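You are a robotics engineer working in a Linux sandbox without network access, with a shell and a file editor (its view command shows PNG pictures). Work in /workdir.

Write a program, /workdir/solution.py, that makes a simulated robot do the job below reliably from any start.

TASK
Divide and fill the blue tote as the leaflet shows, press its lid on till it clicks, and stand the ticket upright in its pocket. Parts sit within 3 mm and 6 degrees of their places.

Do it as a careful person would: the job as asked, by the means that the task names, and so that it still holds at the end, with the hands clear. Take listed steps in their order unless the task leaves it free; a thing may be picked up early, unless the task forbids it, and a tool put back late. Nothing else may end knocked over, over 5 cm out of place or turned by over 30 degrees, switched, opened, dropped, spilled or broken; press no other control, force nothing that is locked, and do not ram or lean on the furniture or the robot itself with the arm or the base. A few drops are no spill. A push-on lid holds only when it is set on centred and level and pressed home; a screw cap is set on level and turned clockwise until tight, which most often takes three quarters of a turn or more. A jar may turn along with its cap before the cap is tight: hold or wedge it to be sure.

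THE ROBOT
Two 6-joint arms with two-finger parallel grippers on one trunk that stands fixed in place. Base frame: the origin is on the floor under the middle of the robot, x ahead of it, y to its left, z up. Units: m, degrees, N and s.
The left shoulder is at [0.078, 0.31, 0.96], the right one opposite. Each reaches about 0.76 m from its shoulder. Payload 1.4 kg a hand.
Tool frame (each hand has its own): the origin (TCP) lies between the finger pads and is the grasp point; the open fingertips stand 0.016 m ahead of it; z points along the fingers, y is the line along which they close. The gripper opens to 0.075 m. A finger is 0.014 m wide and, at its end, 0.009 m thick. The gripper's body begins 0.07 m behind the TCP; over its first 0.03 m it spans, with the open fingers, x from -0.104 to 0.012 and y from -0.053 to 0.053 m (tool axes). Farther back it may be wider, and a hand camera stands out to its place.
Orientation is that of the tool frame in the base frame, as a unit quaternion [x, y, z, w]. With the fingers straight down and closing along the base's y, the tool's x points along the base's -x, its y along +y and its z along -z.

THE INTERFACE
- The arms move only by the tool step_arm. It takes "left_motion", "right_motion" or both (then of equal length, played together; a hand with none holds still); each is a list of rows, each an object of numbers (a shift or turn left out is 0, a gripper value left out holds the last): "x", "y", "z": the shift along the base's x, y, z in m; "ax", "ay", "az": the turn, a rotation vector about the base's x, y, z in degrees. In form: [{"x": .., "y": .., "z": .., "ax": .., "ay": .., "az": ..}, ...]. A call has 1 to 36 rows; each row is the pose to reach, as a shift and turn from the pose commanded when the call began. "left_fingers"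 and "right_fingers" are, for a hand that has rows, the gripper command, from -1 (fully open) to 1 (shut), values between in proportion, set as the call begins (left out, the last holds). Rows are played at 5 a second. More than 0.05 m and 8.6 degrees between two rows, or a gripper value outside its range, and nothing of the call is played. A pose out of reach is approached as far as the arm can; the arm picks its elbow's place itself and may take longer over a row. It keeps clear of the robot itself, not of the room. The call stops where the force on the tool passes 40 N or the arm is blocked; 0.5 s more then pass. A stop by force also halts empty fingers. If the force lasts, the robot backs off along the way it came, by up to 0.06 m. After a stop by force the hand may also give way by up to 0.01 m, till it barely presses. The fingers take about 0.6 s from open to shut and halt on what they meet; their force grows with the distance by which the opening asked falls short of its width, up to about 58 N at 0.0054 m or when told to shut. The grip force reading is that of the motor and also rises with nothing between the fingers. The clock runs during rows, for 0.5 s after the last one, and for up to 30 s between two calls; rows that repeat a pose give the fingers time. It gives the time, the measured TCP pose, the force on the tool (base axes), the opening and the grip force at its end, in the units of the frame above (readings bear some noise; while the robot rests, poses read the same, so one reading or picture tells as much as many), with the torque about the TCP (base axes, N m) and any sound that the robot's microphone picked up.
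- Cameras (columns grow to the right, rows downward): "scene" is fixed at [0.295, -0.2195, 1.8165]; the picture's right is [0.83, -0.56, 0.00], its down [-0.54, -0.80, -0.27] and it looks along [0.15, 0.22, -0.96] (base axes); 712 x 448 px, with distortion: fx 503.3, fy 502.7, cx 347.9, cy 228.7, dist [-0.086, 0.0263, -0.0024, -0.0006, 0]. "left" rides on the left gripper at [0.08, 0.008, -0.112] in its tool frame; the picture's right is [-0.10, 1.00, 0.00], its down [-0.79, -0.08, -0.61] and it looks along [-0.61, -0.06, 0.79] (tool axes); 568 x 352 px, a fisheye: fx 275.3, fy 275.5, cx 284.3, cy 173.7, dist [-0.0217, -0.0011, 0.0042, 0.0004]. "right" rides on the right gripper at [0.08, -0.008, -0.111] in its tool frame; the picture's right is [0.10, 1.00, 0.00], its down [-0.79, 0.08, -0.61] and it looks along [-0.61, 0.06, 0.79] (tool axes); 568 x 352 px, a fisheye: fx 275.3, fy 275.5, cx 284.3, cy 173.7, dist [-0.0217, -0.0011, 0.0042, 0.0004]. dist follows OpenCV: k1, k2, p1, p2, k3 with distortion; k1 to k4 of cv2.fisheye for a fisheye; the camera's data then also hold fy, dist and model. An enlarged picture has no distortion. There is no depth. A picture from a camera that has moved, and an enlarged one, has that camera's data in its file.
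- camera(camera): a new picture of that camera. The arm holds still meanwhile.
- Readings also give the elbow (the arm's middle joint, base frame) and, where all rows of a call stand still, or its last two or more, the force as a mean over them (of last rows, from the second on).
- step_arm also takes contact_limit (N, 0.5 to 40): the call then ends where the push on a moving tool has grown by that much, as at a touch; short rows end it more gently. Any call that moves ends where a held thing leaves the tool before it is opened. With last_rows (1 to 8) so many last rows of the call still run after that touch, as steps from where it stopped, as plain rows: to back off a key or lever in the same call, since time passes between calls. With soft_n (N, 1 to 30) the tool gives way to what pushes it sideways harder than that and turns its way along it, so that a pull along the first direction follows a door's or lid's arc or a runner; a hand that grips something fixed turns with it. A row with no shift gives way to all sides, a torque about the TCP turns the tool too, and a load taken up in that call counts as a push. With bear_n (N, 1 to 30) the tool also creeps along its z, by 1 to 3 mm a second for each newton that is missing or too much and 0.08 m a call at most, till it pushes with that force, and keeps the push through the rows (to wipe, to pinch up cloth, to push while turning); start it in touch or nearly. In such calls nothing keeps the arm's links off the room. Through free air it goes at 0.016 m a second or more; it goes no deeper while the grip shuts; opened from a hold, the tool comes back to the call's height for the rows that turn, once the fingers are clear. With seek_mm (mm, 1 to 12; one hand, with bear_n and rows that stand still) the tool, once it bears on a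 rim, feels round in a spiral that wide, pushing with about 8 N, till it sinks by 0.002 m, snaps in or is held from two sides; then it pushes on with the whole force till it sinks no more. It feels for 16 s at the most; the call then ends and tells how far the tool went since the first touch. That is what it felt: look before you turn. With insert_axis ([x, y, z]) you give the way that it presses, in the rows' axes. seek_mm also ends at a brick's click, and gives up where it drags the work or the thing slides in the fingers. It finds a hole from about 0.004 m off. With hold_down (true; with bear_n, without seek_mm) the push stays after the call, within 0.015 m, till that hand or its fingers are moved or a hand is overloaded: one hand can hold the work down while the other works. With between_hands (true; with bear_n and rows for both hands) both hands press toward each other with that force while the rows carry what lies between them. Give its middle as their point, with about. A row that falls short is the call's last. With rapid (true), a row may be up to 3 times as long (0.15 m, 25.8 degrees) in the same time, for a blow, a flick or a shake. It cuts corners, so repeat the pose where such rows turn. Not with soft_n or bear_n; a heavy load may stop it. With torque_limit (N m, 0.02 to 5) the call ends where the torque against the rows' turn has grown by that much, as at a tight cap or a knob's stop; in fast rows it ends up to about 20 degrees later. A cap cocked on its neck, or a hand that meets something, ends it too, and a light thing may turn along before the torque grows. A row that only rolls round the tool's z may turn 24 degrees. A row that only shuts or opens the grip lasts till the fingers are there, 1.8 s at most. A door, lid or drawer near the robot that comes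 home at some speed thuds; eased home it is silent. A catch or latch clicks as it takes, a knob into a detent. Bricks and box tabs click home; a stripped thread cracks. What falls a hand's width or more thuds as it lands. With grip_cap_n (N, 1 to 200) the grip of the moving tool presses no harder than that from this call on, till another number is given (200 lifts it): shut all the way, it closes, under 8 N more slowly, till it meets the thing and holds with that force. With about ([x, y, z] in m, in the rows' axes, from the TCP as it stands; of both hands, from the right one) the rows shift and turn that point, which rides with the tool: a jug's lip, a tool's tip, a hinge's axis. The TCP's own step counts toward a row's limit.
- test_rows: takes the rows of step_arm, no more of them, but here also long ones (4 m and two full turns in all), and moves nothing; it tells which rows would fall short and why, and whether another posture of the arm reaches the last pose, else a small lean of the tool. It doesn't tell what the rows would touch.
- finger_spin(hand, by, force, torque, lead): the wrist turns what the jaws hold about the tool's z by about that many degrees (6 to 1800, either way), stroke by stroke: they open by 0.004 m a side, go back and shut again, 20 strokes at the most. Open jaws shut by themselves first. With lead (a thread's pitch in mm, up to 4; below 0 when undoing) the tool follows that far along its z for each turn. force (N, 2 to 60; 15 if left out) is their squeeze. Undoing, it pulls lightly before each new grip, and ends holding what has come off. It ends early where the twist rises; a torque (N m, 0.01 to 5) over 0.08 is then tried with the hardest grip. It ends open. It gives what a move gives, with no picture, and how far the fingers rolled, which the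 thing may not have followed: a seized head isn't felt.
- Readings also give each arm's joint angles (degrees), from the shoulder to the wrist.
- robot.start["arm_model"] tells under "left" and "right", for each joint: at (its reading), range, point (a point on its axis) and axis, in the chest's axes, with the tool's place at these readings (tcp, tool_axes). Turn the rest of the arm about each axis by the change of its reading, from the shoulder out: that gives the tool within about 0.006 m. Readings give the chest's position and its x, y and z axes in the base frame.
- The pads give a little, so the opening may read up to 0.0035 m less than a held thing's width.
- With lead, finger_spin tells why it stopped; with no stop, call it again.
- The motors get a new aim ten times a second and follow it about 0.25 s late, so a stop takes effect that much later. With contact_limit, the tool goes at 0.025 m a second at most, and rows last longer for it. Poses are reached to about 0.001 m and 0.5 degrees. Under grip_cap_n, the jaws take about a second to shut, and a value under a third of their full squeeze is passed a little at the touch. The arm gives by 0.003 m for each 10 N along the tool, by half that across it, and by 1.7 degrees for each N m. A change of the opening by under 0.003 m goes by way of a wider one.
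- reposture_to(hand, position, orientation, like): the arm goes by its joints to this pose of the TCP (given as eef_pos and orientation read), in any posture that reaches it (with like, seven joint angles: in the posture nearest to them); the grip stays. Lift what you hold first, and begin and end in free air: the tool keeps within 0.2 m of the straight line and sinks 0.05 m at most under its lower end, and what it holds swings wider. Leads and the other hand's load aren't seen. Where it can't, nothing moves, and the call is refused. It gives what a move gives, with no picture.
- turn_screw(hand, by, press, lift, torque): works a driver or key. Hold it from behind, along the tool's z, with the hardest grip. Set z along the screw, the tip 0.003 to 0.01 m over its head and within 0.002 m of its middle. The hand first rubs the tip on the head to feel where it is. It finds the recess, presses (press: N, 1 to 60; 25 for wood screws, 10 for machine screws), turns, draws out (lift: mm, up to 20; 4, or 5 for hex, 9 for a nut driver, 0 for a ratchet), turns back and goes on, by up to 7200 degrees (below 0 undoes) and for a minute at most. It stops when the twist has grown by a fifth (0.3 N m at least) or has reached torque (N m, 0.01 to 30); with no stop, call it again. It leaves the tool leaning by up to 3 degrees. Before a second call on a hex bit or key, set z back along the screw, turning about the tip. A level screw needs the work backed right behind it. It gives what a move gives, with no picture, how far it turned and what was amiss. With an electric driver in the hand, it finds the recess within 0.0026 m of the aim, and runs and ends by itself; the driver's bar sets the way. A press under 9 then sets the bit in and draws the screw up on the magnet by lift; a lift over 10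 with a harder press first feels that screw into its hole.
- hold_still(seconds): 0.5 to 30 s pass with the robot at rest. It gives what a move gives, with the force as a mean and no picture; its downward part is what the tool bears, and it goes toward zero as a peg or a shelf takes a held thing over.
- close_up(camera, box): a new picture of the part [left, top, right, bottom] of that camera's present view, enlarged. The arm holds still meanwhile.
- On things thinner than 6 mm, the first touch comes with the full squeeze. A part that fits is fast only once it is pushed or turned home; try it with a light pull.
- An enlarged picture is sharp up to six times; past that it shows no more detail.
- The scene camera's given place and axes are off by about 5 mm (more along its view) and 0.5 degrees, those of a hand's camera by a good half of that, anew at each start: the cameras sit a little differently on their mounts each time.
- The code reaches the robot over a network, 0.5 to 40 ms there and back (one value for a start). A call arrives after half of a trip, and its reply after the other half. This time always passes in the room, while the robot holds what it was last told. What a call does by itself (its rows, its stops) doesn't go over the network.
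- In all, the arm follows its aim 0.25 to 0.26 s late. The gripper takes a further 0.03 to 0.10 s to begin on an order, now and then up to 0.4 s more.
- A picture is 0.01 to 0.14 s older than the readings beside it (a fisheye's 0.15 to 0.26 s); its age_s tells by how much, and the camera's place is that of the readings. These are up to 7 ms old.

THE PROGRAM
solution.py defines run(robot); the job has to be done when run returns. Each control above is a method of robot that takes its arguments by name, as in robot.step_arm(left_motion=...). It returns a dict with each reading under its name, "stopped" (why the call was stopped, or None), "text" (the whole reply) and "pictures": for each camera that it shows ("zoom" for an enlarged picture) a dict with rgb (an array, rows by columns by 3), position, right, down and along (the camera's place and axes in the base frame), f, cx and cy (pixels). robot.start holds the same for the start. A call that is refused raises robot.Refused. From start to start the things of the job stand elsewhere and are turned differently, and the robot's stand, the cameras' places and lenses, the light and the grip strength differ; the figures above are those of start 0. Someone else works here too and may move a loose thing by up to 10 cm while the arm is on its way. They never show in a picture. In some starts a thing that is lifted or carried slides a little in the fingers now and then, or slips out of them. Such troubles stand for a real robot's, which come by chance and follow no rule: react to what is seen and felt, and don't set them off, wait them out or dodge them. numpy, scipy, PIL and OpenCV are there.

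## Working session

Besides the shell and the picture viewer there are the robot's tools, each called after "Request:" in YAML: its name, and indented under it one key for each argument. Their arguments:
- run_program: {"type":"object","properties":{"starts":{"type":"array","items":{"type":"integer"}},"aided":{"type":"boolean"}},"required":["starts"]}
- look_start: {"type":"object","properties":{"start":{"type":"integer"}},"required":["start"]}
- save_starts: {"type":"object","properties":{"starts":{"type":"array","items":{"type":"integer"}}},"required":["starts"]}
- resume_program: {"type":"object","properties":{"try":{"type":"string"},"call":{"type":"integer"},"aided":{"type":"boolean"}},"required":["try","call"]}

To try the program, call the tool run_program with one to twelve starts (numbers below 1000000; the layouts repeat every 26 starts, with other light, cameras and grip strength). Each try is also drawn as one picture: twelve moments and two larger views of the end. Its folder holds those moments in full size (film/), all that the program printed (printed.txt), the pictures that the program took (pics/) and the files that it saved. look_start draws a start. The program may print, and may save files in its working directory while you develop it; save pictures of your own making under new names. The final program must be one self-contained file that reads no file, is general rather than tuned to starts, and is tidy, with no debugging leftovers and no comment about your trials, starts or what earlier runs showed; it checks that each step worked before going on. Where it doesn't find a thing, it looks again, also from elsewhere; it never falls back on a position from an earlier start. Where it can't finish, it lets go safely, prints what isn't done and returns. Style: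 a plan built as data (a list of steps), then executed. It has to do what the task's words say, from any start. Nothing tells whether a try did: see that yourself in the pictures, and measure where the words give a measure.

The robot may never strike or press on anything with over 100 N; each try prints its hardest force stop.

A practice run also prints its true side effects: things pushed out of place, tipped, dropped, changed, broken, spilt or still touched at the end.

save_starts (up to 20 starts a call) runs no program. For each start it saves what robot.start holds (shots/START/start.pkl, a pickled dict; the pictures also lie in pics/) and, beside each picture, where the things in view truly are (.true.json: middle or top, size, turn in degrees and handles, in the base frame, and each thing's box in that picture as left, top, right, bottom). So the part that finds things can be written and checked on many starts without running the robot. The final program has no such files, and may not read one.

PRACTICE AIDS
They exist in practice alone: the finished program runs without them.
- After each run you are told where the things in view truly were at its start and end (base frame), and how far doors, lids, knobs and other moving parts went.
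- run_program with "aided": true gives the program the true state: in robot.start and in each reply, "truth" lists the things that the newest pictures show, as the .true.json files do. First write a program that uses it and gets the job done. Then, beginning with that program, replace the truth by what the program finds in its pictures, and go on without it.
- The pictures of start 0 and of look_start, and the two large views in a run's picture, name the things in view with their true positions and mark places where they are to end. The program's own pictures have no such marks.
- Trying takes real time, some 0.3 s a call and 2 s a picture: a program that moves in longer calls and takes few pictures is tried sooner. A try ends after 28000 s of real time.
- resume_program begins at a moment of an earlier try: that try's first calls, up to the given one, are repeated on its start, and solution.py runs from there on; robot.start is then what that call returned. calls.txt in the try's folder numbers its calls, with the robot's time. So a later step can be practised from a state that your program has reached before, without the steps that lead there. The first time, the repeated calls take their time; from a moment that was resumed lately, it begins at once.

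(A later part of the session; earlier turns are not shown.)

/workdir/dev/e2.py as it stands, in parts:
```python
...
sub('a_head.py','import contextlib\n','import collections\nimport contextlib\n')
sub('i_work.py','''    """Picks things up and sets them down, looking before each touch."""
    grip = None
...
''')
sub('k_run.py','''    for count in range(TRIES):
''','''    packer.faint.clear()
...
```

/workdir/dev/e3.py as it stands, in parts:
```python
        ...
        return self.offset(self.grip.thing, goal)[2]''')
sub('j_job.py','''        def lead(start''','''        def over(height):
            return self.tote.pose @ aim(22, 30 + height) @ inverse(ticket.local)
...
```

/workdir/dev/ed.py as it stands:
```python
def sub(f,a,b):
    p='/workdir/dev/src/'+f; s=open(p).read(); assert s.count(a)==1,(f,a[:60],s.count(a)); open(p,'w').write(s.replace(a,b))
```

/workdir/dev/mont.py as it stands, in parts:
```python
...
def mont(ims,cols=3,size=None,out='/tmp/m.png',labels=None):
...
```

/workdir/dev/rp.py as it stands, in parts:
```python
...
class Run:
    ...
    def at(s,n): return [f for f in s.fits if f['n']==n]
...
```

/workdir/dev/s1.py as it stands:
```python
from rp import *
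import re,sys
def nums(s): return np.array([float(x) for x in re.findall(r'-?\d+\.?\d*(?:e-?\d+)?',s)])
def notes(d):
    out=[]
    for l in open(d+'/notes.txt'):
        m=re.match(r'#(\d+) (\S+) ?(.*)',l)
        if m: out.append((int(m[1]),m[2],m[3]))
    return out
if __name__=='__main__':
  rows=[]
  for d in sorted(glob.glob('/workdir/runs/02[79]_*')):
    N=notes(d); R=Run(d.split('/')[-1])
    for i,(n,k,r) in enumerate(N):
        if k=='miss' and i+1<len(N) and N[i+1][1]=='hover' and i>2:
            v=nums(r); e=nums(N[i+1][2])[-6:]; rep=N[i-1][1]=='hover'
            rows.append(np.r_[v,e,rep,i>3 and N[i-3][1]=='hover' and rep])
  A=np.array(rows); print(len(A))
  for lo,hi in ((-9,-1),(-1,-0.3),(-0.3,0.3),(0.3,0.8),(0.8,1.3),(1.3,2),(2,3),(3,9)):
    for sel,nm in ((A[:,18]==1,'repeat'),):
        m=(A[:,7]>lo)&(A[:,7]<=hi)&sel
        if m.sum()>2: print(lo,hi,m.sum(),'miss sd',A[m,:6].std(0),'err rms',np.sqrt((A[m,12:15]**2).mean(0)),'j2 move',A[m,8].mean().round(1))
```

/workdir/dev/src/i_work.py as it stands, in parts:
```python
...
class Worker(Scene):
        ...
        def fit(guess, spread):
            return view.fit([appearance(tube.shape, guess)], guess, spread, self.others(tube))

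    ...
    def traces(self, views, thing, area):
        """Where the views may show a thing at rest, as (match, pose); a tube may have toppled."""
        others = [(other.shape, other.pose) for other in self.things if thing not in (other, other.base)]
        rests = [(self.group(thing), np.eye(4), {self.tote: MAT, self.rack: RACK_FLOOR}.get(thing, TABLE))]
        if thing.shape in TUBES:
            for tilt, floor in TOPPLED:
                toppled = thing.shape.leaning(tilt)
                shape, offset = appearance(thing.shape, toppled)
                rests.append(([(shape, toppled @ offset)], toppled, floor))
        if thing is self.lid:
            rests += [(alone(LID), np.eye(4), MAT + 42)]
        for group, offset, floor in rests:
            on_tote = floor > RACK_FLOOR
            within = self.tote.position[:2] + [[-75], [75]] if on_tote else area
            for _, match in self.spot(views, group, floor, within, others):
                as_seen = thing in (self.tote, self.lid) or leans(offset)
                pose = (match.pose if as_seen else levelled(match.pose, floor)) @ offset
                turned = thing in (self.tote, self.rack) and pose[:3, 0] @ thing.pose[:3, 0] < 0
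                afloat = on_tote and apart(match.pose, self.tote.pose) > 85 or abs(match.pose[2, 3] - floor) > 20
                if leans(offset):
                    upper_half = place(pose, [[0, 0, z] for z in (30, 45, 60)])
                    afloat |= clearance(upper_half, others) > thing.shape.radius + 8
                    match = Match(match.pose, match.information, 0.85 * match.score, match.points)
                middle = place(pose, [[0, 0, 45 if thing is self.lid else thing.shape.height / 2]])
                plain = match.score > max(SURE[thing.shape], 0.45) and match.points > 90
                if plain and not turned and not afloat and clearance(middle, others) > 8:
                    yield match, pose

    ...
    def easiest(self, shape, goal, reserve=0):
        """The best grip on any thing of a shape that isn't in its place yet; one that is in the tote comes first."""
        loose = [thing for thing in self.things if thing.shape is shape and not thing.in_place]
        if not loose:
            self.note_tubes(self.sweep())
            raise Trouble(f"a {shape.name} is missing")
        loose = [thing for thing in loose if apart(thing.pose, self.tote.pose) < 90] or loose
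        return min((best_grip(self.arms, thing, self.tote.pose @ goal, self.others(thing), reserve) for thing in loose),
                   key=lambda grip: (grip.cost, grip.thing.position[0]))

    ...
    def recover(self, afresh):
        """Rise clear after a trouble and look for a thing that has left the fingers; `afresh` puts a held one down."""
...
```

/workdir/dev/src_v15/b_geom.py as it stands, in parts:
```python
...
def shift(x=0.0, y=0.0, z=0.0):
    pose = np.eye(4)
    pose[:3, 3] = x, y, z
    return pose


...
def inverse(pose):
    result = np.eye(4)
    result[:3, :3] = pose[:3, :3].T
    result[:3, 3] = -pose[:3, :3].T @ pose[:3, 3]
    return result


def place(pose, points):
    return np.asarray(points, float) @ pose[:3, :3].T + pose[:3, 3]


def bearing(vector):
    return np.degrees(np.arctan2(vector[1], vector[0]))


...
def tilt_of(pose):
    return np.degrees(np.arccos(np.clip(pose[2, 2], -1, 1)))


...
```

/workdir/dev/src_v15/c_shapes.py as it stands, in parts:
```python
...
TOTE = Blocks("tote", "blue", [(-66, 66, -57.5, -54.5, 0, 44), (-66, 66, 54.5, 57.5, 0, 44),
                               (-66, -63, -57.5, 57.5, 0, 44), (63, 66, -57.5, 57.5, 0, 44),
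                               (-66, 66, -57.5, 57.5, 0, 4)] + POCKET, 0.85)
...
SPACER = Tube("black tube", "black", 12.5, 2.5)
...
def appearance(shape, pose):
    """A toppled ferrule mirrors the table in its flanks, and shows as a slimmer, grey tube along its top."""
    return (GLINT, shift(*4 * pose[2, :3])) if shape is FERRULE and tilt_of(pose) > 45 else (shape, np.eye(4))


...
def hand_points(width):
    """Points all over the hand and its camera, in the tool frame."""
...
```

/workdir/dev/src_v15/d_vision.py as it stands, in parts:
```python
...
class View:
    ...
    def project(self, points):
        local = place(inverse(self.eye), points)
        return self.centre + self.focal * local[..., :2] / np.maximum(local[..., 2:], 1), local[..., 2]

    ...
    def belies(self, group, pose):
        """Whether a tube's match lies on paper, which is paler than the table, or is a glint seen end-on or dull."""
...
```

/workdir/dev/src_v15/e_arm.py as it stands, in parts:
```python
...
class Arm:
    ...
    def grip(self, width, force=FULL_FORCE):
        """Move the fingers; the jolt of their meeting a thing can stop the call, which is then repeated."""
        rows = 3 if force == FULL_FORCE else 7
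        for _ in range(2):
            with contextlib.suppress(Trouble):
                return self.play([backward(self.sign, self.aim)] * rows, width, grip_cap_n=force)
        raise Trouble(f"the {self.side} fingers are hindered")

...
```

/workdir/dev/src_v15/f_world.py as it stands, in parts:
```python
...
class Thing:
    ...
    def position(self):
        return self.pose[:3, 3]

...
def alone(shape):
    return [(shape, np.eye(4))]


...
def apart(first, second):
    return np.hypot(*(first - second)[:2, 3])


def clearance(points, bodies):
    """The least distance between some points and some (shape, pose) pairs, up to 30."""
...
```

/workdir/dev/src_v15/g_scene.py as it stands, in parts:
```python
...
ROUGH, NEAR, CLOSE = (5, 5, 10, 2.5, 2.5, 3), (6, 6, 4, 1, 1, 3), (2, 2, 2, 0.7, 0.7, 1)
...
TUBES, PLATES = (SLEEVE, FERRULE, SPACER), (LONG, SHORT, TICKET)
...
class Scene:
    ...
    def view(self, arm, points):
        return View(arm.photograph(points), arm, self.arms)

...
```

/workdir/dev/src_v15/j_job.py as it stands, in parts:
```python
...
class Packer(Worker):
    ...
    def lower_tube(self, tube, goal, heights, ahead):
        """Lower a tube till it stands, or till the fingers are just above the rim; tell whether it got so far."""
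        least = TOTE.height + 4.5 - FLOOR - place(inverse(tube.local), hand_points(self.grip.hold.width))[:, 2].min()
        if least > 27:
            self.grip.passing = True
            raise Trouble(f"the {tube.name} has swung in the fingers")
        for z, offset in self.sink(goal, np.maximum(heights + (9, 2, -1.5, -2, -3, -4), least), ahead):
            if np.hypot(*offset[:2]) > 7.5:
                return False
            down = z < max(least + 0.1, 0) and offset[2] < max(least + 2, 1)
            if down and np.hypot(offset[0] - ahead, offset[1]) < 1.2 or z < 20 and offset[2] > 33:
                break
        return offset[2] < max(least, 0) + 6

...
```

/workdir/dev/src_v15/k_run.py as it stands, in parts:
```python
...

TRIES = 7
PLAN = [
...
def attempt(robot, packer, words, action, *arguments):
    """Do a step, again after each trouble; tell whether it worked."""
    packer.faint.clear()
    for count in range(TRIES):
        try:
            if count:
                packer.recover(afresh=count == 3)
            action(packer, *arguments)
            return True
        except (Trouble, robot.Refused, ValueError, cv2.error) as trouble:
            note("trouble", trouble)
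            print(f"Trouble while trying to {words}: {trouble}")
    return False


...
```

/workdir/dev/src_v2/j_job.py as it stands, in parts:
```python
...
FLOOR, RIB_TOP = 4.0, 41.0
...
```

```bash
cd /workdir/dev; python3 - <<'E'
from ed import sub
sub('j_job.py','''        least = TOTE.height + 4.5 - FLOOR - place(inverse(tube.local), hand_points(self.grip.hold.width))[:, 2].min()
''','''        hand = place(inverse(tube.local), hand_points(self.grip.hold.width))
        least = (TOTE.height * (np.hypot(*hand[:, :2].T) < 125) - hand[:, 2]).max() + 4.5 - FLOOR
''')
E
sed -n 80,160p src/g_scene.py; sed -n 60,116p src/c_shapes.py; sed -n 146,162p src/c_shapes.py; cat > t90.py <<'E'
from rp import *
r=Run('053_start218')
for n in sorted({f['n'] for f in r.fits if 405<f['n']<429}):
    F=r.at(n); v=r.view(F[0]); f0=[f for f in r.fits if f['name']=='tote' and f['n']==398][-1]; T=f0['pose']
    others=f0['O']+[(TOTE,T)]; others=[o for o in others if not(o[0] is SPACER and apart(o[1],T)>60)]
    m=v.fit(alone(TOTE),T,NEAR,f0['O']); T2=m.pose if m.score>0.6 else T
    others=[(s,T2@inverse(T)@p) for s,p in others]
    out=[]
    for x in (-43,43):
        for s in TUBES:
            g=T2@shift(x,-40,4); k=v.fit([appearance(s,g)],g,(4,2,0.5,0.3,0.3,0.01),others); out.append('%.2f/%d'%(k.score,k.points))
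        out.append('|')
    print(n,F[0]['view']['side'],'tote %.2f/%d'%(m.score,m.points),*out)
E
python3 t90.py
```

```text
            elif tubular:
                poses = view.search(group, floor, area, [0], 1.5, 5)
            else:
                poses = view.search(group, floor, area, np.arange(0, 360 if shape in PLATES else 180, 5), 2.5, 2)
            for pose, flip in itertools.product(poses, (0, 180) if shape in (TOTE, CLOSED, RACK) else (0,)):
                match = view.fit(group, pose @ turn("z", flip), spread, others)
                if match.score > 0.4 and not (tubular and view.belies(group, match.pose)):
                    found.append((view, match))
        return sorted(found, key=lambda pair: -pair[1].merit)

    def confirm(self, views, thing, floor):
        """The sightings of the tote or the lid, one for a view, turned the way that the views favour."""
        group, others = alone(thing.shape), self.others(thing)
        found = self.spot(views, group, floor, thing.position[:2] + [[-120], [120]], others)
        found = {view: match for view, match in found[::-1]
                 if match.score > 0.72 and match.points > 200 and apart(match.pose, thing.pose) < 50}
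        if not found:
            raise Trouble(f"the {thing.name} isn't seen clearly")

        def agreeing(lead):
            cosines = {view: match.pose[:3, 0] @ lead.pose[:3, 0] for view, match in found.items()}
            return [(view, match if cosines[view] > 0 else match.flipped())
                    for view, match in found.items() if abs(cosines[view]) > 0.98]

        best = max(map(agreeing, found.values()), key=lambda pairs: sum(match.merit for _, match in pairs))
        votes = [sign * view.fit(group, way.pose, CLOSE, others).score
                 for view, match in best for sign, way in ((1, match), (-1, match.flipped()))]
        note("VOTES", thing.name, np.reshape(votes, (-1, 2)).sum(1) * 100)
        best = [(view, match.flipped() if sum(votes) < 0 else match, thing, floor) for view, match in best]
        thing.put(best[0][1].pose)
        return best

    def note_tubes(self, views):
        """Take the standing tubes from the views, forgetting those noted before."""
        self.things = [thing for thing in self.things if thing.shape not in TUBES or thing.base]
        bodies = self.others(None)
        found = [(match.merit + 0.1 * (shape is SLEEVE), shape, view, match) for shape in TUBES
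                 for view, match in self.spot(views, alone(shape), TABLE, AREA, bodies)
                 if match.points > 110 and match.merit > 0.3
                 and clearance([match.pose[:3, 3] + [0, 0, 10]], bodies) > 8]
        found.sort(key=lambda entry: -entry[0])
        while found:
            same = [entry for entry in found if apart(entry[3].pose, found[0][3].pose) < 28]
            found = [entry for entry in found if entry not in same]
            shape = max(TUBES, key=lambda shape: sum(merit**3 for merit, kind, _, _ in same if kind is shape))
            if sum(thing.shape is shape for thing in self.things) < 3:
                poses = [match.pose for _, kind, _, match in same if kind is shape]
                self.things.append(Thing(shape, standing(*np.median(poses, 0)[:2, 3], TABLE)))

    def discover(self, views, shape, floor, group=None):
        """Note the best match of a shape, or of a group that stands for it, that is clear of the things known."""
        for _, match in self.spot(views, group or alone(shape), floor, AREA, self.others(None)):
            if all(apart(match.pose, thing.pose) > 110 for thing in self.things):
                self.things.append(Thing(shape, levelled(match.pose, floor)))
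                return self.things[-1]
        raise Trouble(f"the {shape.name} isn't in sight")

    def survey(self):
        """Find every thing, and calibrate the arms first on the tote, then on the lid too."""
        views, self.things = self.sweep(), []
        self.tote = self.discover(views, TOTE, MAT)
        close = [view for arm in (self.right, self.left) for view in self.circle(arm, self.tote.position, ALL_ROUND)]
        calibrate(self.confirm(views + close, self.tote, MAT))
        self.lid = self.discover(views, LID, TABLE)
        close += [view for arm in self.arms for view in self.circle(arm, self.lid.position, [(0, 25, 300)])]
        calibrate(self.confirm(views + close, self.tote, MAT) + self.confirm(views + close, self.lid, TABLE))
        self.rack = self.discover(views, RACK, RACK_FLOOR, [(shape, shift(y=y)) for shape, y in RACKED] + alone(RACK))
        self.things += [Thing(shape, self.rack.pose @ shift(y=y), self.rack) for shape, y in RACKED]
        self.berth, self.rack_home = self.tote.pose, self.rack.pose
        self.note_tubes(views)
        for _ in range(2):
            if sum(thing.shape in TUBES for thing in self.things) < 9:
                note("FEW", [thing.name for thing in self.things])
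                views += self.sweep()
                self.note_tubes(views)

    def outline(self, eye, grazing):
        points, outward = self.top_edge(2)
        return points, np.cross([0, 0, 1], outward), outward


class Tube:
    """An open tube that stands on its origin; one without a wall is known by its flanks alone."""
    height = 60.0

    def __init__(self, name, colour, radius, wall, grooves=()):
        self.name, self.colour, self.grooves = name, colour, grooves
        self.radius, self.wall, self.span = radius, wall, radius
        angles = np.radians(np.arange(0, 360, 7.5))
        self.spokes = np.c_[np.cos(angles), np.sin(angles), 0 * angles]

    def leaning(self, tilt):
        """The pose at which it rests on the floor with that tilt, its middle over the origin."""
        pose = turn("y", tilt) @ shift(z=-30)
        return shift(z=30 * pose[2, 2] - self.radius * pose[2, 0]) @ pose

    def distance(self, points):
        outside = np.array([np.hypot(*points[:, :2].T) - self.radius, abs(points[:, 2] - 30) - 30])
        return np.hypot(*np.maximum(outside, 0)) + np.minimum(outside.max(0), 0)

    def hides(self, eye, points):
        ray = eye - points
        ends = np.sort((np.array([[0.0], [self.height]]) - points[:, 2]) / (ray[:, 2] + 1e-9), axis=0).clip(0, 1)
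        nearest = (-(points * ray)[:, :2].sum(1) / ((ray[:, :2] ** 2).sum(1) + 1e-9)).clip(*ends)
        return (ends[1] > ends[0]) & (np.hypot(*(points + ray * nearest[:, None])[:, :2].T) < self.radius)

    def outline(self, eye, grazing):
        rim, normals = self.top_edge(1)
        near = self.spokes[self.spokes @ eye > self.radius * 1.2]
        points = [near * self.radius + [0, 0, z] for z in self.grooves]
        outward = [near + [0, 0, 1] for _ in self.grooves]
        for z, up in (0, -1), (self.height, 1):
            facing = self.wall and (eye[2] - z) * up > 0
            points.append((rim * [1, 1, 0] if facing else near * self.radius) + [0, 0, z])
            outward.append(normals if facing else near + [0, 0, up])
        count = 24 if self.wall else 56
        for side in (-1, 1):
            angle = np.radians(bearing(eye)) + side * np.arccos(min(1, self.radius / np.hypot(*eye[:2])))
            spoke = np.tile([np.cos(angle), np.sin(angle), 0], (count, 1))
            points.append(spoke * self.radius + np.outer(np.linspace(3, 57, count), [0, 0, 1]))
            outward.append(spoke)
        points, outward = np.vstack(points), np.vstack(outward)
        along = np.cross([0, 0, 1], outward)
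        along[-2 * count:] = 0, 0, 1
        return points, along, outward

    def top_edge(self, every=2):
        spokes = self.spokes[::every]
        points = np.vstack([spokes * self.radius, spokes * (self.radius - self.wall)])
        return points + [0, 0, self.height], np.vstack([spokes, -spokes])


FILLED = Blocks("filled tote", "blue", [(-76, 76, -68, 68, 0, 64)], 0)
LONG = slotted("long divider", "grey", 62.5, (-21.5, 21.5), 19, 38)
SHORT = slotted("short divider", "yellow", 54, (-24, 13), 0, 19)
TICKET = Blocks("ticket", "paper", [(-32, 32, -0.5, 0.5, 0, 44)], 0.1)
TEETH = [-92] + [slot + side for slot in range(-76, 77, 38) for side in (-1.6, 1.6)] + [92]
RACK = Comb("rack", "wood", [(-40, 40, y0, y1, -6, 11.5) for y0, y1 in zip(TEETH[::2], TEETH[1::2])], 0)
SLEEVE = Tube("red sleeve", "red", 18, 3.0)
FERRULE = Tube("chrome ferrule", "chrome", 15, 2.5, (29.3, 30.7))
SPACER = Tube("black tube", "black", 12.5, 2.5)
GLINT = Tube("glint", "steel", 11, 0)


def appearance(shape, pose):
    """A toppled ferrule mirrors the table in its flanks, and shows as a slimmer, grey tube along its top."""
    return (GLINT, shift(*4 * pose[2, :3])) if shape is FERRULE and tilt_of(pose) > 45 else (shape, np.eye(4))


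409 right tote 0.87/474 0.00/128 0.31/147 0.19/123 | 0.00/124 0.28/148 0.28/133 |
411 right tote 0.80/560 0.00/88 0.17/88 0.14/76 | 0.00/125 0.20/120 0.13/134 |
414 right tote 0.87/548 0.00/90 0.22/100 0.16/94 | 0.00/82 0.29/88 0.16/84 |
417 left tote 0.90/541 0.00/131 0.21/130 0.19/123 | 0.00/126 0.35/117 0.20/129 |
418 left tote 1.00/55 0.00/0 0.00/0 0.00/0 | 0.00/0 0.00/0 0.00/0 |
420 left tote 0.90/602 0.00/131 0.22/139 0.14/129 | 0.00/126 0.33/133 0.17/135 |
421 left tote 0.00/0 0.00/0 0.00/0 0.00/0 | 0.00/0 0.00/0 0.00/0 |
424 right tote 0.85/604 0.00/130 0.22/128 0.21/122 | 0.00/126 0.30/139 0.32/133 |
425 right tote 0.00/0 0.00/0 0.00/0 0.00/0 | 0.00/0 0.00/0 0.00/0 |
427 right tote 0.84/406 0.00/71 0.14/124 0.16/119 | 0.00/129 0.25/146 0.14/130 |
428 right tote 0.00/0 0.00/0 0.00/0 0.00/0 | 0.00/0 0.00/0 0.00/0 |
```

```bash
cd /workdir/dev; cat > t91.py <<'E'
from rp import *
r=Run('053_start218'); ims=[]; ns=(409,411,414,417,420,424)
T=[f for f in r.fits if f['name']=='tote' and f['n']==398][-1]['pose']
for n in ns:
    v=r.view(r.at(n)[0]); c=v.project(place(T,[[-20,-20,30]]))[0][0].astype(int); im=cv2.copyMakeBorder(np.ascontiguousarray(v.raw[...,::-1]),200,200,200,200,0)
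    im=im[c[1]+200-110:c[1]+200+110,c[0]+200-130:c[0]+200+130]; im=(255*(im/255.)**0.6).astype(np.uint8)
    ims.append(cv2.resize(im,None,fx=1.7,fy=1.7,interpolation=cv2.INTER_CUBIC))
    print(n,[(np.round(np.array(t['centre'])*1e3).tolist(),t.get('tilt')) for t in r.at(n)[0]['view']['truth'] if 'black' in t['name']])
mont(ims,3,labels=ns)
E
python3 t91.py
```

```text
409 [([584.0, -142.0, 770.0], 0), ([422.0, 96.0, 800.0], 55), ([439.0, 69.0, 777.0], 0)]
411 [([584.0, -142.0, 770.0], 0), ([422.0, 96.0, 800.0], 55), ([439.0, 69.0, 777.0], 0)]
414 [([584.0, -142.0, 770.0], 0), ([422.0, 96.0, 800.0], 55), ([439.0, 69.0, 777.0], 0)]
417 [([584.0, -142.0, 770.0], 0), ([422.0, 96.0, 800.0], 55), ([439.0, 69.0, 777.0], 0)]
420 [([584.0, -142.0, 770.0], 0), ([422.0, 96.0, 800.0], 55), ([439.0, 69.0, 777.0], 0)]
424 [([584.0, -142.0, 770.0], 0), ([422.0, 96.0, 800.0], 55), ([439.0, 69.0, 777.0], 0)]
```

View /tmp/m.png

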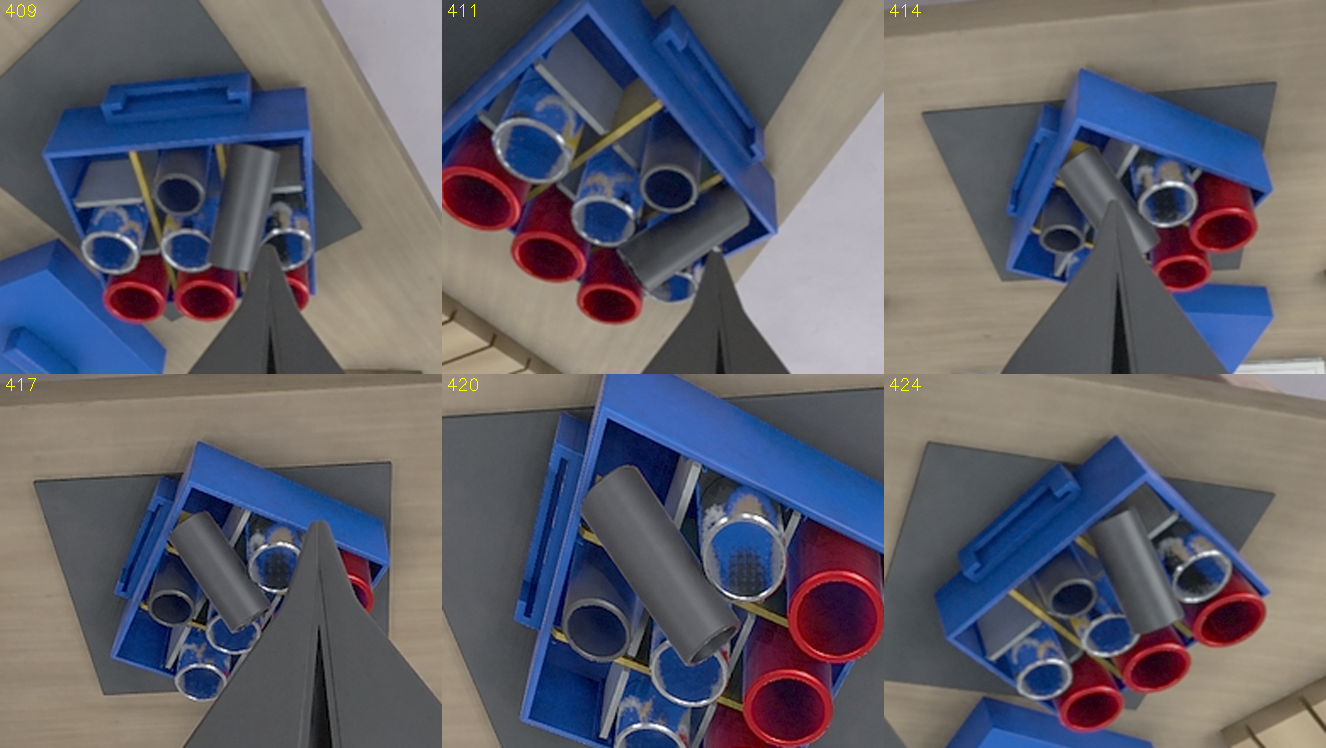

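```bash
cd /workdir/dev; cat > t92.py <<'E'
from rp import *
r=Run('053_start218')
for n in (409,411,414,417,420,424):
    for f in r.at(n):
        if f['name']=='black tube':
            p=f['pose']@f['G'][0][1]; mid=place(p,[0,0,30])
            if mid[2]>785 and f['score']>0.36:
                v=r.view(f)
                print(n,'%.2f'%f['score'],f['points'],np.round(mid),round(tilt_of(p)),round(bearing(p[:,2])),'guess tilt',round(tilt_of(f['G'][0][1])),'z',round(f['pose'][2,3]),round(f['guess'][2,3]),'belies',v.belies(f['G'],f['pose']),'clear',round(clearance(place(p,[[0,0,30]]),f['O']),1),round(clearance(place(p,[[0,0,z] for z in (30,45,60)]),f['O']),1))
T=[f for f in r.fits if f['name']=='tote' and f['n']==398][-1]['pose']; print(T[:3,3])
E
python3 t92.py
```

```text
409 0.70 66 [435.  75. 798.] 57 38 guess tilt 60 z 772 768 belies False clear 6.1 1.2
409 0.37 68 [502.  57. 787.] 59 -175 guess tilt 60 z 761 768 belies False clear -4.8 -4.8
409 0.40 144 [408. 118. 786.] 39 -114 guess tilt 30 z 754 753 belies False clear 12.5 12.5
411 0.53 78 [433.  78. 796.] 59 42 guess tilt 60 z 770 768 belies False clear 3.3 -3.4
414 0.39 61 [474.  30. 796.] 89 103 guess tilt 90 z 784 785 belies False clear 9.7 -0.9
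414 0.42 161 [425.   8. 792.] 54 154 guess tilt 60 z 766 768 belies False clear 27.4 27.4
414 0.51 125 [442. 106. 796.] 48 -174 guess tilt 60 z 771 768 belies False clear -2.8 -2.8
414 0.47 116 [431. 100. 792.] 27 158 guess tilt 30 z 760 753 belies False clear -8.2 -8.2
417 0.40 132 [436.  74. 799.] 90 19 guess tilt 90 z 787 785 belies False clear 7.1 -1.7
417 0.51 85 [395. 133. 798.] 90 87 guess tilt 90 z 786 785 belies False clear 30 30
417 0.42 96 [476.  47. 796.] 66 174 guess tilt 60 z 771 768 belies False clear 9.6 -2.4
417 0.60 96 [437.  73. 798.] 58 34 guess tilt 60 z 772 768 belies False clear 7.5 4.4
417 0.40 86 [489.  51. 785.] 32 154 guess tilt 30 z 753 753 belies False clear 3.2 2.0
420 0.37 142 [437.  74. 797.] 90 20 guess tilt 90 z 785 785 belies False clear 6.8 -1.1
420 0.50 82 [493.  66. 798.] 90 147 guess tilt 90 z 786 785 belies False clear 7.4 -6.0
420 0.64 147 [437.  74. 796.] 56 36 guess tilt 60 z 771 768 belies False clear 7.0 3.7
420 0.57 98 [514.  18. 796.] 71 104 guess tilt 60 z 770 768 belies False clear 6.9 -3.4
424 0.79 124 [438.  75. 796.] 53 37 guess tilt 60 z 770 768 belies False clear 5.6 2.7
424 0.37 163 [404. 117. 788.] 36 -128 guess tilt 30 z 756 753 belies False clear 15.3 15.3
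[474.55  76.87 744.77]
```

```bash
cd /workdir/dev; grep -l "traces" *.py | xargs ls -lt | head; cat s5.py | head -40; grep -l "DROP" ../runs/0[345]*/notes.txt | tr '\n' ' '
```

```text
-rw-r--r-- 1 agent agent 94395 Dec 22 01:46 final_v2.py
-rw-r--r-- 1 agent agent 91354 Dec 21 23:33 final_v1.py
-rw-r--r-- 1 agent agent   734 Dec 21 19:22 t68.py
-rw-r--r-- 1 agent agent  1771 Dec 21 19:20 t67.py
from p1 import *
from s1 import notes
for d in sorted(sum([glob.glob('/workdir/runs/%s*'%a) for a in sys.argv[1:]],[])):
    try: R=Run(d.split('/')[-1])
    except Exception as e: continue
    s=int(d.split('start')[-1]); L=layout(s%26)
    F=[f for f in R.fits if tuple(f['spread'])==(3,3,4,1.5,1.5,5) and f['n']<20 and len(f['O'])>3]
    if not F: continue
    seen=set(); G=[]
    for f in F:
        key=(f['n'],f['name'],tuple(np.round(f['guess'][:2,3])))
        if key not in seen and f['score']>0.4 and f['points']>110 and clearance([f['pose'][:3,3]+[0,0,10]],f['O'])>8: G.append(f)
        seen.add(key)
    for f in G: f['m']=f['score']*f['points']/(f['points']+100)+0.1*(f['name']=='red sleeve')
    G.sort(key=lambda f:-f['m']); out=[]
    T=[(a.name,tpose(t)) for a in TUBES for t in L.get(NM[a.name],[])]
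    while G:
        same=[f for f in G if apart(f['pose'],G[0]['pose'])<28]; G=[f for f in G if not any(f is g for g in same)]
        sh=max([a.name for a in TUBES],key=lambda a:sum(f['m']**3 for f in same if f['name']==a))
        k=[f for f in same if f['name']==sh]; t=min(T,key=lambda t:apart(t[1],k[0]['pose']))
        ok='' if apart(t[1],k[0]['pose'])<40 and t[0]==sh else '!'+t[0][0] if apart(t[1],k[0]['pose'])<40 else 'G'
        out.append('%s%s%d/%d/%d'%(ok and '['+ok+']',sh[0],100*k[0]['m'],len({f['n'] for f in k}),100*sum(f['m']**3 for f in k))+('(%d,%d)'%tuple(k[0]['pose'][:2,3]) if ok and len(out)<11 else ''))
    print(s,' '.join(out[:13]))
../runs/030_start29/notes.txt ../runs/032_start106/notes.txt ../runs/032_start111/notes.txt ../runs/033_start29/notes.txt ../runs/034_start106/notes.txt ../runs/035_start2/notes.txt ../runs/035_start5/notes.txt ../runs/036_start141/notes.txt ../runs/037_start136/notes.txt ../runs/040_start22/notes.txt ../runs/041_start200/notes.txt ../runs/041_start201/notes.txt ../runs/041_start203/notes.txt ../runs/041_start204/notes.txt ../runs/041_start205/notes.txt ../runs/041_start206/notes.txt ../runs/042_start208/notes.txt ../runs/042_start209/notes.txt ../runs/042_start212/notes.txt ../runs/043_start206/notes.txt ../runs/043_start220/notes.txt ../runs/044_start224/notes.txt ../runs/046_start206/notes.txt ../runs/046_start215/notes.txt ../runs/049_start205/notes.txt ../runs/050_start213/notes.txt ../runs/050_start214/notes.txt ../runs/052_start242/notes.txt ../runs/053_start218/notes.txt 
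```

```bash
cd /workdir/dev; cat t67.py t68.py; for f in ../runs/0[45]*/notes.txt; do grep -A3 "DROP" $f | grep "DROP\|FOUND" | sed "s|^|$(basename $(dirname $f)) |" | cut -c1-150; done
```

```text
from rp import *
import sys,time,os,re
def events(run):
    L=open(f'/workdir/runs/{run}/notes.txt').read().split('\n')
    for i,l in enumerate(L):
        m=re.match(r'#(\d+) DROP (red sleeve|chrome ferrule|black tube)',l)
        if m:
            e=next((int(k.split()[0][1:]) for k in L[i+1:] if 'FOUND' in k or "can't be found" in k),9999)
            yield int(m.group(1)),e,m.group(2),np.array(l.split("[")[1].split("]")[0].split()[:2],float)
runs=sys.argv[1:] or sorted(p.split('/')[-2] for p in glob.glob('/workdir/runs/04*/notes.txt')+glob.glob('/workdir/runs/03[789]*/notes.txt'))
for run in runs:
    ev=list(events(run))
    if not ev: continue
    R=Run(run)
    for a,b,nm,C in ev:
        ns=[n for n in sorted(R.files) if a<n<=b and R.at(n)][:int(os.environ.get("K",4))]
        if not ns: continue
        f=R.at(ns[0])[0]
        w=Worker.__new__(Worker); w.things=[Thing(s,p) for s,p in f['O']]; w.tote=[t for t in w.things if t.shape is TOTE][0]; w.lid=w.rack=None
        th=Thing(SH[nm],np.eye(4)); w.things.append(th)
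        print(run,a,nm)
        for n in ns:
            f=R.at(n)[0]; v=R.view(f); t0=time.time(); tr=f['view']['truth']
            T=[x for x in tr if x['name']=='blue tote']; M=w.tote.pose@inverse(tpose(T[0])) if T else np.eye(4)
            Ds=[(place(M,np.array(x['centre'])*1e3),x['tilt']) for x in tr if x['name']==NM[nm]]
            found=sorted(w.traces([v],th,C+[[-200],[200]]),key=lambda p:-p[0].merit)
            def err(p):
                c=place(p,[0,0,30]); d=min(Ds,key=lambda d:np.linalg.norm(d[0]-c),default=(c*0,0)); return '%.0f/%d'%(np.linalg.norm(d[0]-c),d[1])
            print('  ',n,'%.0fs'%(time.time()-t0),' | '.join('%.2f %d t%.0f e%s'%(m.score,m.points,tilt_of(p),err(p)) for m,p in found[:5]))
from rp import *
ims=[]
for run,n,nm,a in (('041_start201',249,'chrome ferrule',245),('041_start205',350,'black tube',348)):
    R=Run(run); f=R.at(n)[0]
    l=[l for l in open(R.dir+'/notes.txt') if l.startswith('#%d DROP'%a)][0]; C=np.array(l.split("[")[1].split("]")[0].split()[:2],float)
    w=Worker.__new__(Worker); w.things=[Thing(s,p) for s,p in f['O']]; w.tote=[t for t in w.things if t.shape is TOTE][0]; w.lid=w.rack=None
    th=Thing(SH[nm],np.eye(4)); w.things.append(th); v=R.view(f)
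    found=sorted(w.traces([v],th,C+[[-200],[200]]),key=lambda p:-p[0].merit)
    print([(np.round(p[:3,3]),round(tilt_of(p))) for m,p in found])
    ims.append(overlay(v,[([appearance(th.shape,p)],p) for m,p in found]))
mont(ims,2,700)
040_start22 #284 DROP chrome ferrule [536.6 -37.8 837.4] [ 121.6 -177.5   93.2]
040_start22 #286 FOUND chrome ferrule [541.8 -29.4 755. ] [ 5.2  8.4 15. ] 90 [(0.71, 158)]
041_start200 #282 DROP chrome ferrule [554.8 -76.1 817. ] [ 254.8 -101.4   75.1]
041_start200 #284 FOUND chrome ferrule [ 606.6 -120.1  755. ] [ 51.8 -44.   15. ] 90 [(0.83, 158)]
041_start200 #372 DROP black tube [ 620.2 -205.5  817.5] [ 372.1 -186.3   77.6]
041_start200 #374 FOUND black tube [ 615.8 -205.9  740. ] [-4.4 -0.4  0. ] 0 [(0.63, 167)]
041_start200 #411 DROP lid [542.4 137.  821.4] [146.1  83.1  77. ]
041_start200 #413 FOUND lid [540.4 136.8 741.4] [-1.9 -0.2  1.4] 1 [(0.93, 322)]
041_start201 #245 DROP chrome ferrule [ 483.1 -252.7  822.4] [-241.7   54.3   78.3]
041_start203 #150 DROP red sleeve [433.7 -18.  827.2] [  72.  -149.2   83.9]
041_start203 #152 FOUND red sleeve [370.6 -75.8 758. ] [-63.1 -57.8  18. ] 90 [(0.65, 166)]
041_start203 #384 DROP black tube [ 487.  -173.8  819.7] [ 182.5 -272.8   74.7]
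041_start203 #386 FOUND black tube [ 488.3 -172.5  740. ] [1.3 1.3 0. ] 0 [(0.63, 166)]
041_start204 #351 DROP black tube [376.1 -71.4 821.4] [ -26.1 -261.7   74.2]
041_start204 #353 FOUND black tube [371.1 -72.5 740. ] [-5.  -1.1  0. ] 0 [(0.72, 166)]
041_start205 #348 DROP black tube [548.6  83.7 854.1] [ 85.3 -91.5 109.6]
041_start205 #350 FOUND black tube [596.9 -30.  740. ] [  48.3 -113.8    0. ] 0 [(0.78, 167), (0.65, 133), (0.62, 137)]
041_start206 #188 DROP red sleeve [531.8  58.5 821. ] [ 154.8 -105.3   77.4]
042_start208 #60 DROP lid [651.9 -29.8 830. ] [128.7 156.9  84.4]
042_start208 #62 FOUND lid [644.2 -31.9 741.7] [-7.7 -2.   1.7] 1 [(0.84, 333), (0.79, 128), (0.73, 132)]
042_start208 #357 DROP black tube [ 515.7 -444.2  827.5] [ 406.2 -168.2   76.8]
042_start208 #359 FOUND black tube [ 510.6 -441.1  740. ] [-5.   3.1  0. ] 0 [(0.69, 166)]
042_start209 #307 DROP black tube [ 521.1 -192.9  822.8] [ 296.3 -305.5   78.9]
042_start209 #309 FOUND black tube [ 518.6 -198.   740. ] [-2.5 -5.2  0. ] 0 [(0.55, 166)]
042_start212 #202 DROP red sleeve [ 588.9 -178.2  814.6] [-282.7  234.5   69.5]
042_start212 #204 FOUND red sleeve [ 534.3 -226.3  758. ] [-54.6 -48.1  18. ] 90 [(0.65, 167)]
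043_start206 #253 DROP chrome ferrule [ 477.7 -206.3  823. ] [ 180.  -370.9   77.2]
043_start206 #255 FOUND chrome ferrule [ 431.3 -277.3  755. ] [-46.4 -71.   15. ] 90 [(0.62, 158)]
043_start220 #217 DROP chrome ferrule [330.4  11.  829.7] [-42.3 107.1  85.8]
043_start220 #221 FOUND chrome ferrule [331.2   6.5 740. ] [ 0.8 -4.5  0. ] 0 [(0.51, 207), (0.7, 197), (0.45, 117)]
044_start224 #202 DROP red sleeve [542.  -29.2 825.4] [-215.5  -22.3   80.2]
044_start224 #204 FOUND red sleeve [600.4 -87.6 758. ] [ 58.4 -58.4  18. ] 90 [(0.63, 151)]
044_start224 #559 DROP lid [545.5 115.1 829.4] [-136.7 -139.    85.6]
044_start224 #562 FOUND lid [537.1 114.9 740.8] [-8.4 -0.2  0.8] 1 [(0.9, 325)]
046_start206 #182 DROP red sleeve [532.4  57.9 822.6] [ 156.2 -107.9   78.8]
046_start206 #184 FOUND red sleeve [529.3  57.7 740. ] [-3.1 -0.3  0. ] 0 [(0.89, 166)]
046_start215 #216 DROP red sleeve [ 274.1 -131.1  864.9] [-59.7 166.4 121.6]
046_start215 #218 FOUND red sleeve [ 261.8 -204.9  758. ] [-12.3 -73.8  18. ] 90 [(0.65, 167)]
049_start205 #299 DROP chrome ferrule [517.7 174.4 826.8] [ 36.5 -10.   83.6]
050_start213 #156 DROP red sleeve [ 406.2 -122.2  826.4] [  90.  -261.3   82.4]
050_start213 #160 FOUND red sleeve [446.4 -87.7 758. ] [40.2 34.5 18. ] 90 [(0.65, 128), (0.82, 167)]
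050_start214 #192 DROP red sleeve [615.4 -71.9 816. ] [-269.5  -30.9   70.2]
052_start242 #330 DROP chrome ferrule [449.1 -35.1 882.5] [ 184.4 -173.8  129.2]
052_start242 #332 FOUND chrome ferrule [ 445.3 -209.4  755. ] [  -3.7 -174.3   15. ] 90 [(0.67, 158)]
053_start218 #407 DROP black tube [422.4  70.3 881.4] [-40.5 -34.2 136.5]
```

```bash
cd /workdir/dev; python3 - <<'E'
from ed import sub
sub('i_work.py','''clearance(middle, others) > 8:''','''clearance(middle, others) > (3 if on_tote else 8):''')
sub('i_work.py','''        """The best grip on any thing of a shape that isn't in its place yet; one that is in the tote comes first."""''',
'''        """The best grip on any thing of a shape that isn't in its place; one in the tote or toppled comes first."""''')
sub('i_work.py','''                   key=lambda grip: (grip.cost, grip.thing.position[0]))''','''                   key=lambda grip: (grip.cost + 100 * (tilt_of(grip.thing.pose) < 15), grip.thing.position[0]))''')
sub('j_job.py','TRIES = 7','TRIES = 9')
sub('j_job.py','packer.recover(afresh=count == 3)','packer.recover(afresh=count in (3, 5, 7))')
E
python3 lint.py | grep -v "unused local"; time K=11 python3 t67.py 053_start218 049_start205 2>&1 | cut -c1-200
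```

```text
unused globals ['save', 'restore']
053_start218 407 black tube
   409 6s 0.46 154 t90 e112/0
   411 5s 
   414 6s 
   417 8s 0.51 96 t58 e5/55
   418 3s 
   420 6s 0.54 147 t56 e6/55 | 0.48 98 t71 e70/0
   421 2s 
   424 7s 0.67 124 t53 e7/55
   425 1s 
   427 6s 0.66 103 t57 e7/55
   428 1s 
049_start205 299 chrome ferrule
   301 8s 
   303 7s 
   306 8s 
   309 8s 
   310 7s 
   312 6s 
   313 6s 
   316 7s 0.54 158 t90 e6/31 | 0.54 151 t61 e11/31 | 0.48 160 t62 e16/31
   317 1s 
   319 6s 
   320 1s Traceback (most recent call last):
  File "<stdin>", line 6, in <module>
  File "/workdir/dev/ed.py", line 2, in sub
    p='/workdir/dev/src/'+f; s=open(p).read(); assert s.count(a)==1,(f,a[:60],s.count(a)); open(p,'w').write(s.replace(a,b))
                                                      ^^^^^^^^^^^^^
AssertionError: ('j_job.py', 'TRIES = 7', 0)

real	1m59.597s
user	1m57.252s
sys	0m1.360s
```

```bash
cd /workdir/dev; python3 - <<'E'
from ed import sub
sub('k_run.py','TRIES = 7','TRIES = 9')
sub('k_run.py','packer.recover(afresh=count == 3)','packer.recover(afresh=count in (3, 5, 7))')
E
python3 lint.py | grep -v "unused local"; python3 final.py; cp ../solution.py final_v3.py; rm -rf src_v16; cp -r src src_v16; grep -n "truth\|pickle\|open(" ../solution.py; cat chk.py
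```

```text
unused globals ['save', 'restore']
1818 lines; longest 120
import numpy as np,sys
G=dict(L=[(0,13,0),(0,-24,0)],S=[(-21.5,0,90),(21.5,0,90)],B=[(x,-40) for x in (-43,0,43)],C=[(x,-5.5) for x in (-43,0,43)],R=[(x,34.5) for x in (-43,0,43)],T=[(0,-64,0)],D=[(0,0,0)])
for line in sys.stdin:
    if not line.strip(): continue
    name,*items=line.split(); P=[(i[0],np.array(i[1:].split(','),float)) for i in items]
    x,y,yaw=P[0][1]; c,s=np.cos(np.radians(yaw)),np.sin(np.radians(yaw)); R=np.array([[c,-s],[s,c]]); o=np.array([x,y])+R@[0,5.25]
    out=[];ang=0
    for k,v in P[1:]:
        l=R.T@(v[:2]-o); g=min(G[k],key=lambda g:np.hypot(*(l-g[:2]))); out.append((np.hypot(*(l-g[:2])),k,np.round(l-g[:2],1)))
        if len(v)>2: ang=max(ang,abs((v[2]-yaw-g[2]+90)%180-90))
    out.sort(key=lambda t:-t[0]); print(name,'parts',len(out),'worst',' '.join('%s %.1f %s'%(k,d,e) for d,k,e in out[:3]),'angle',ang)
```

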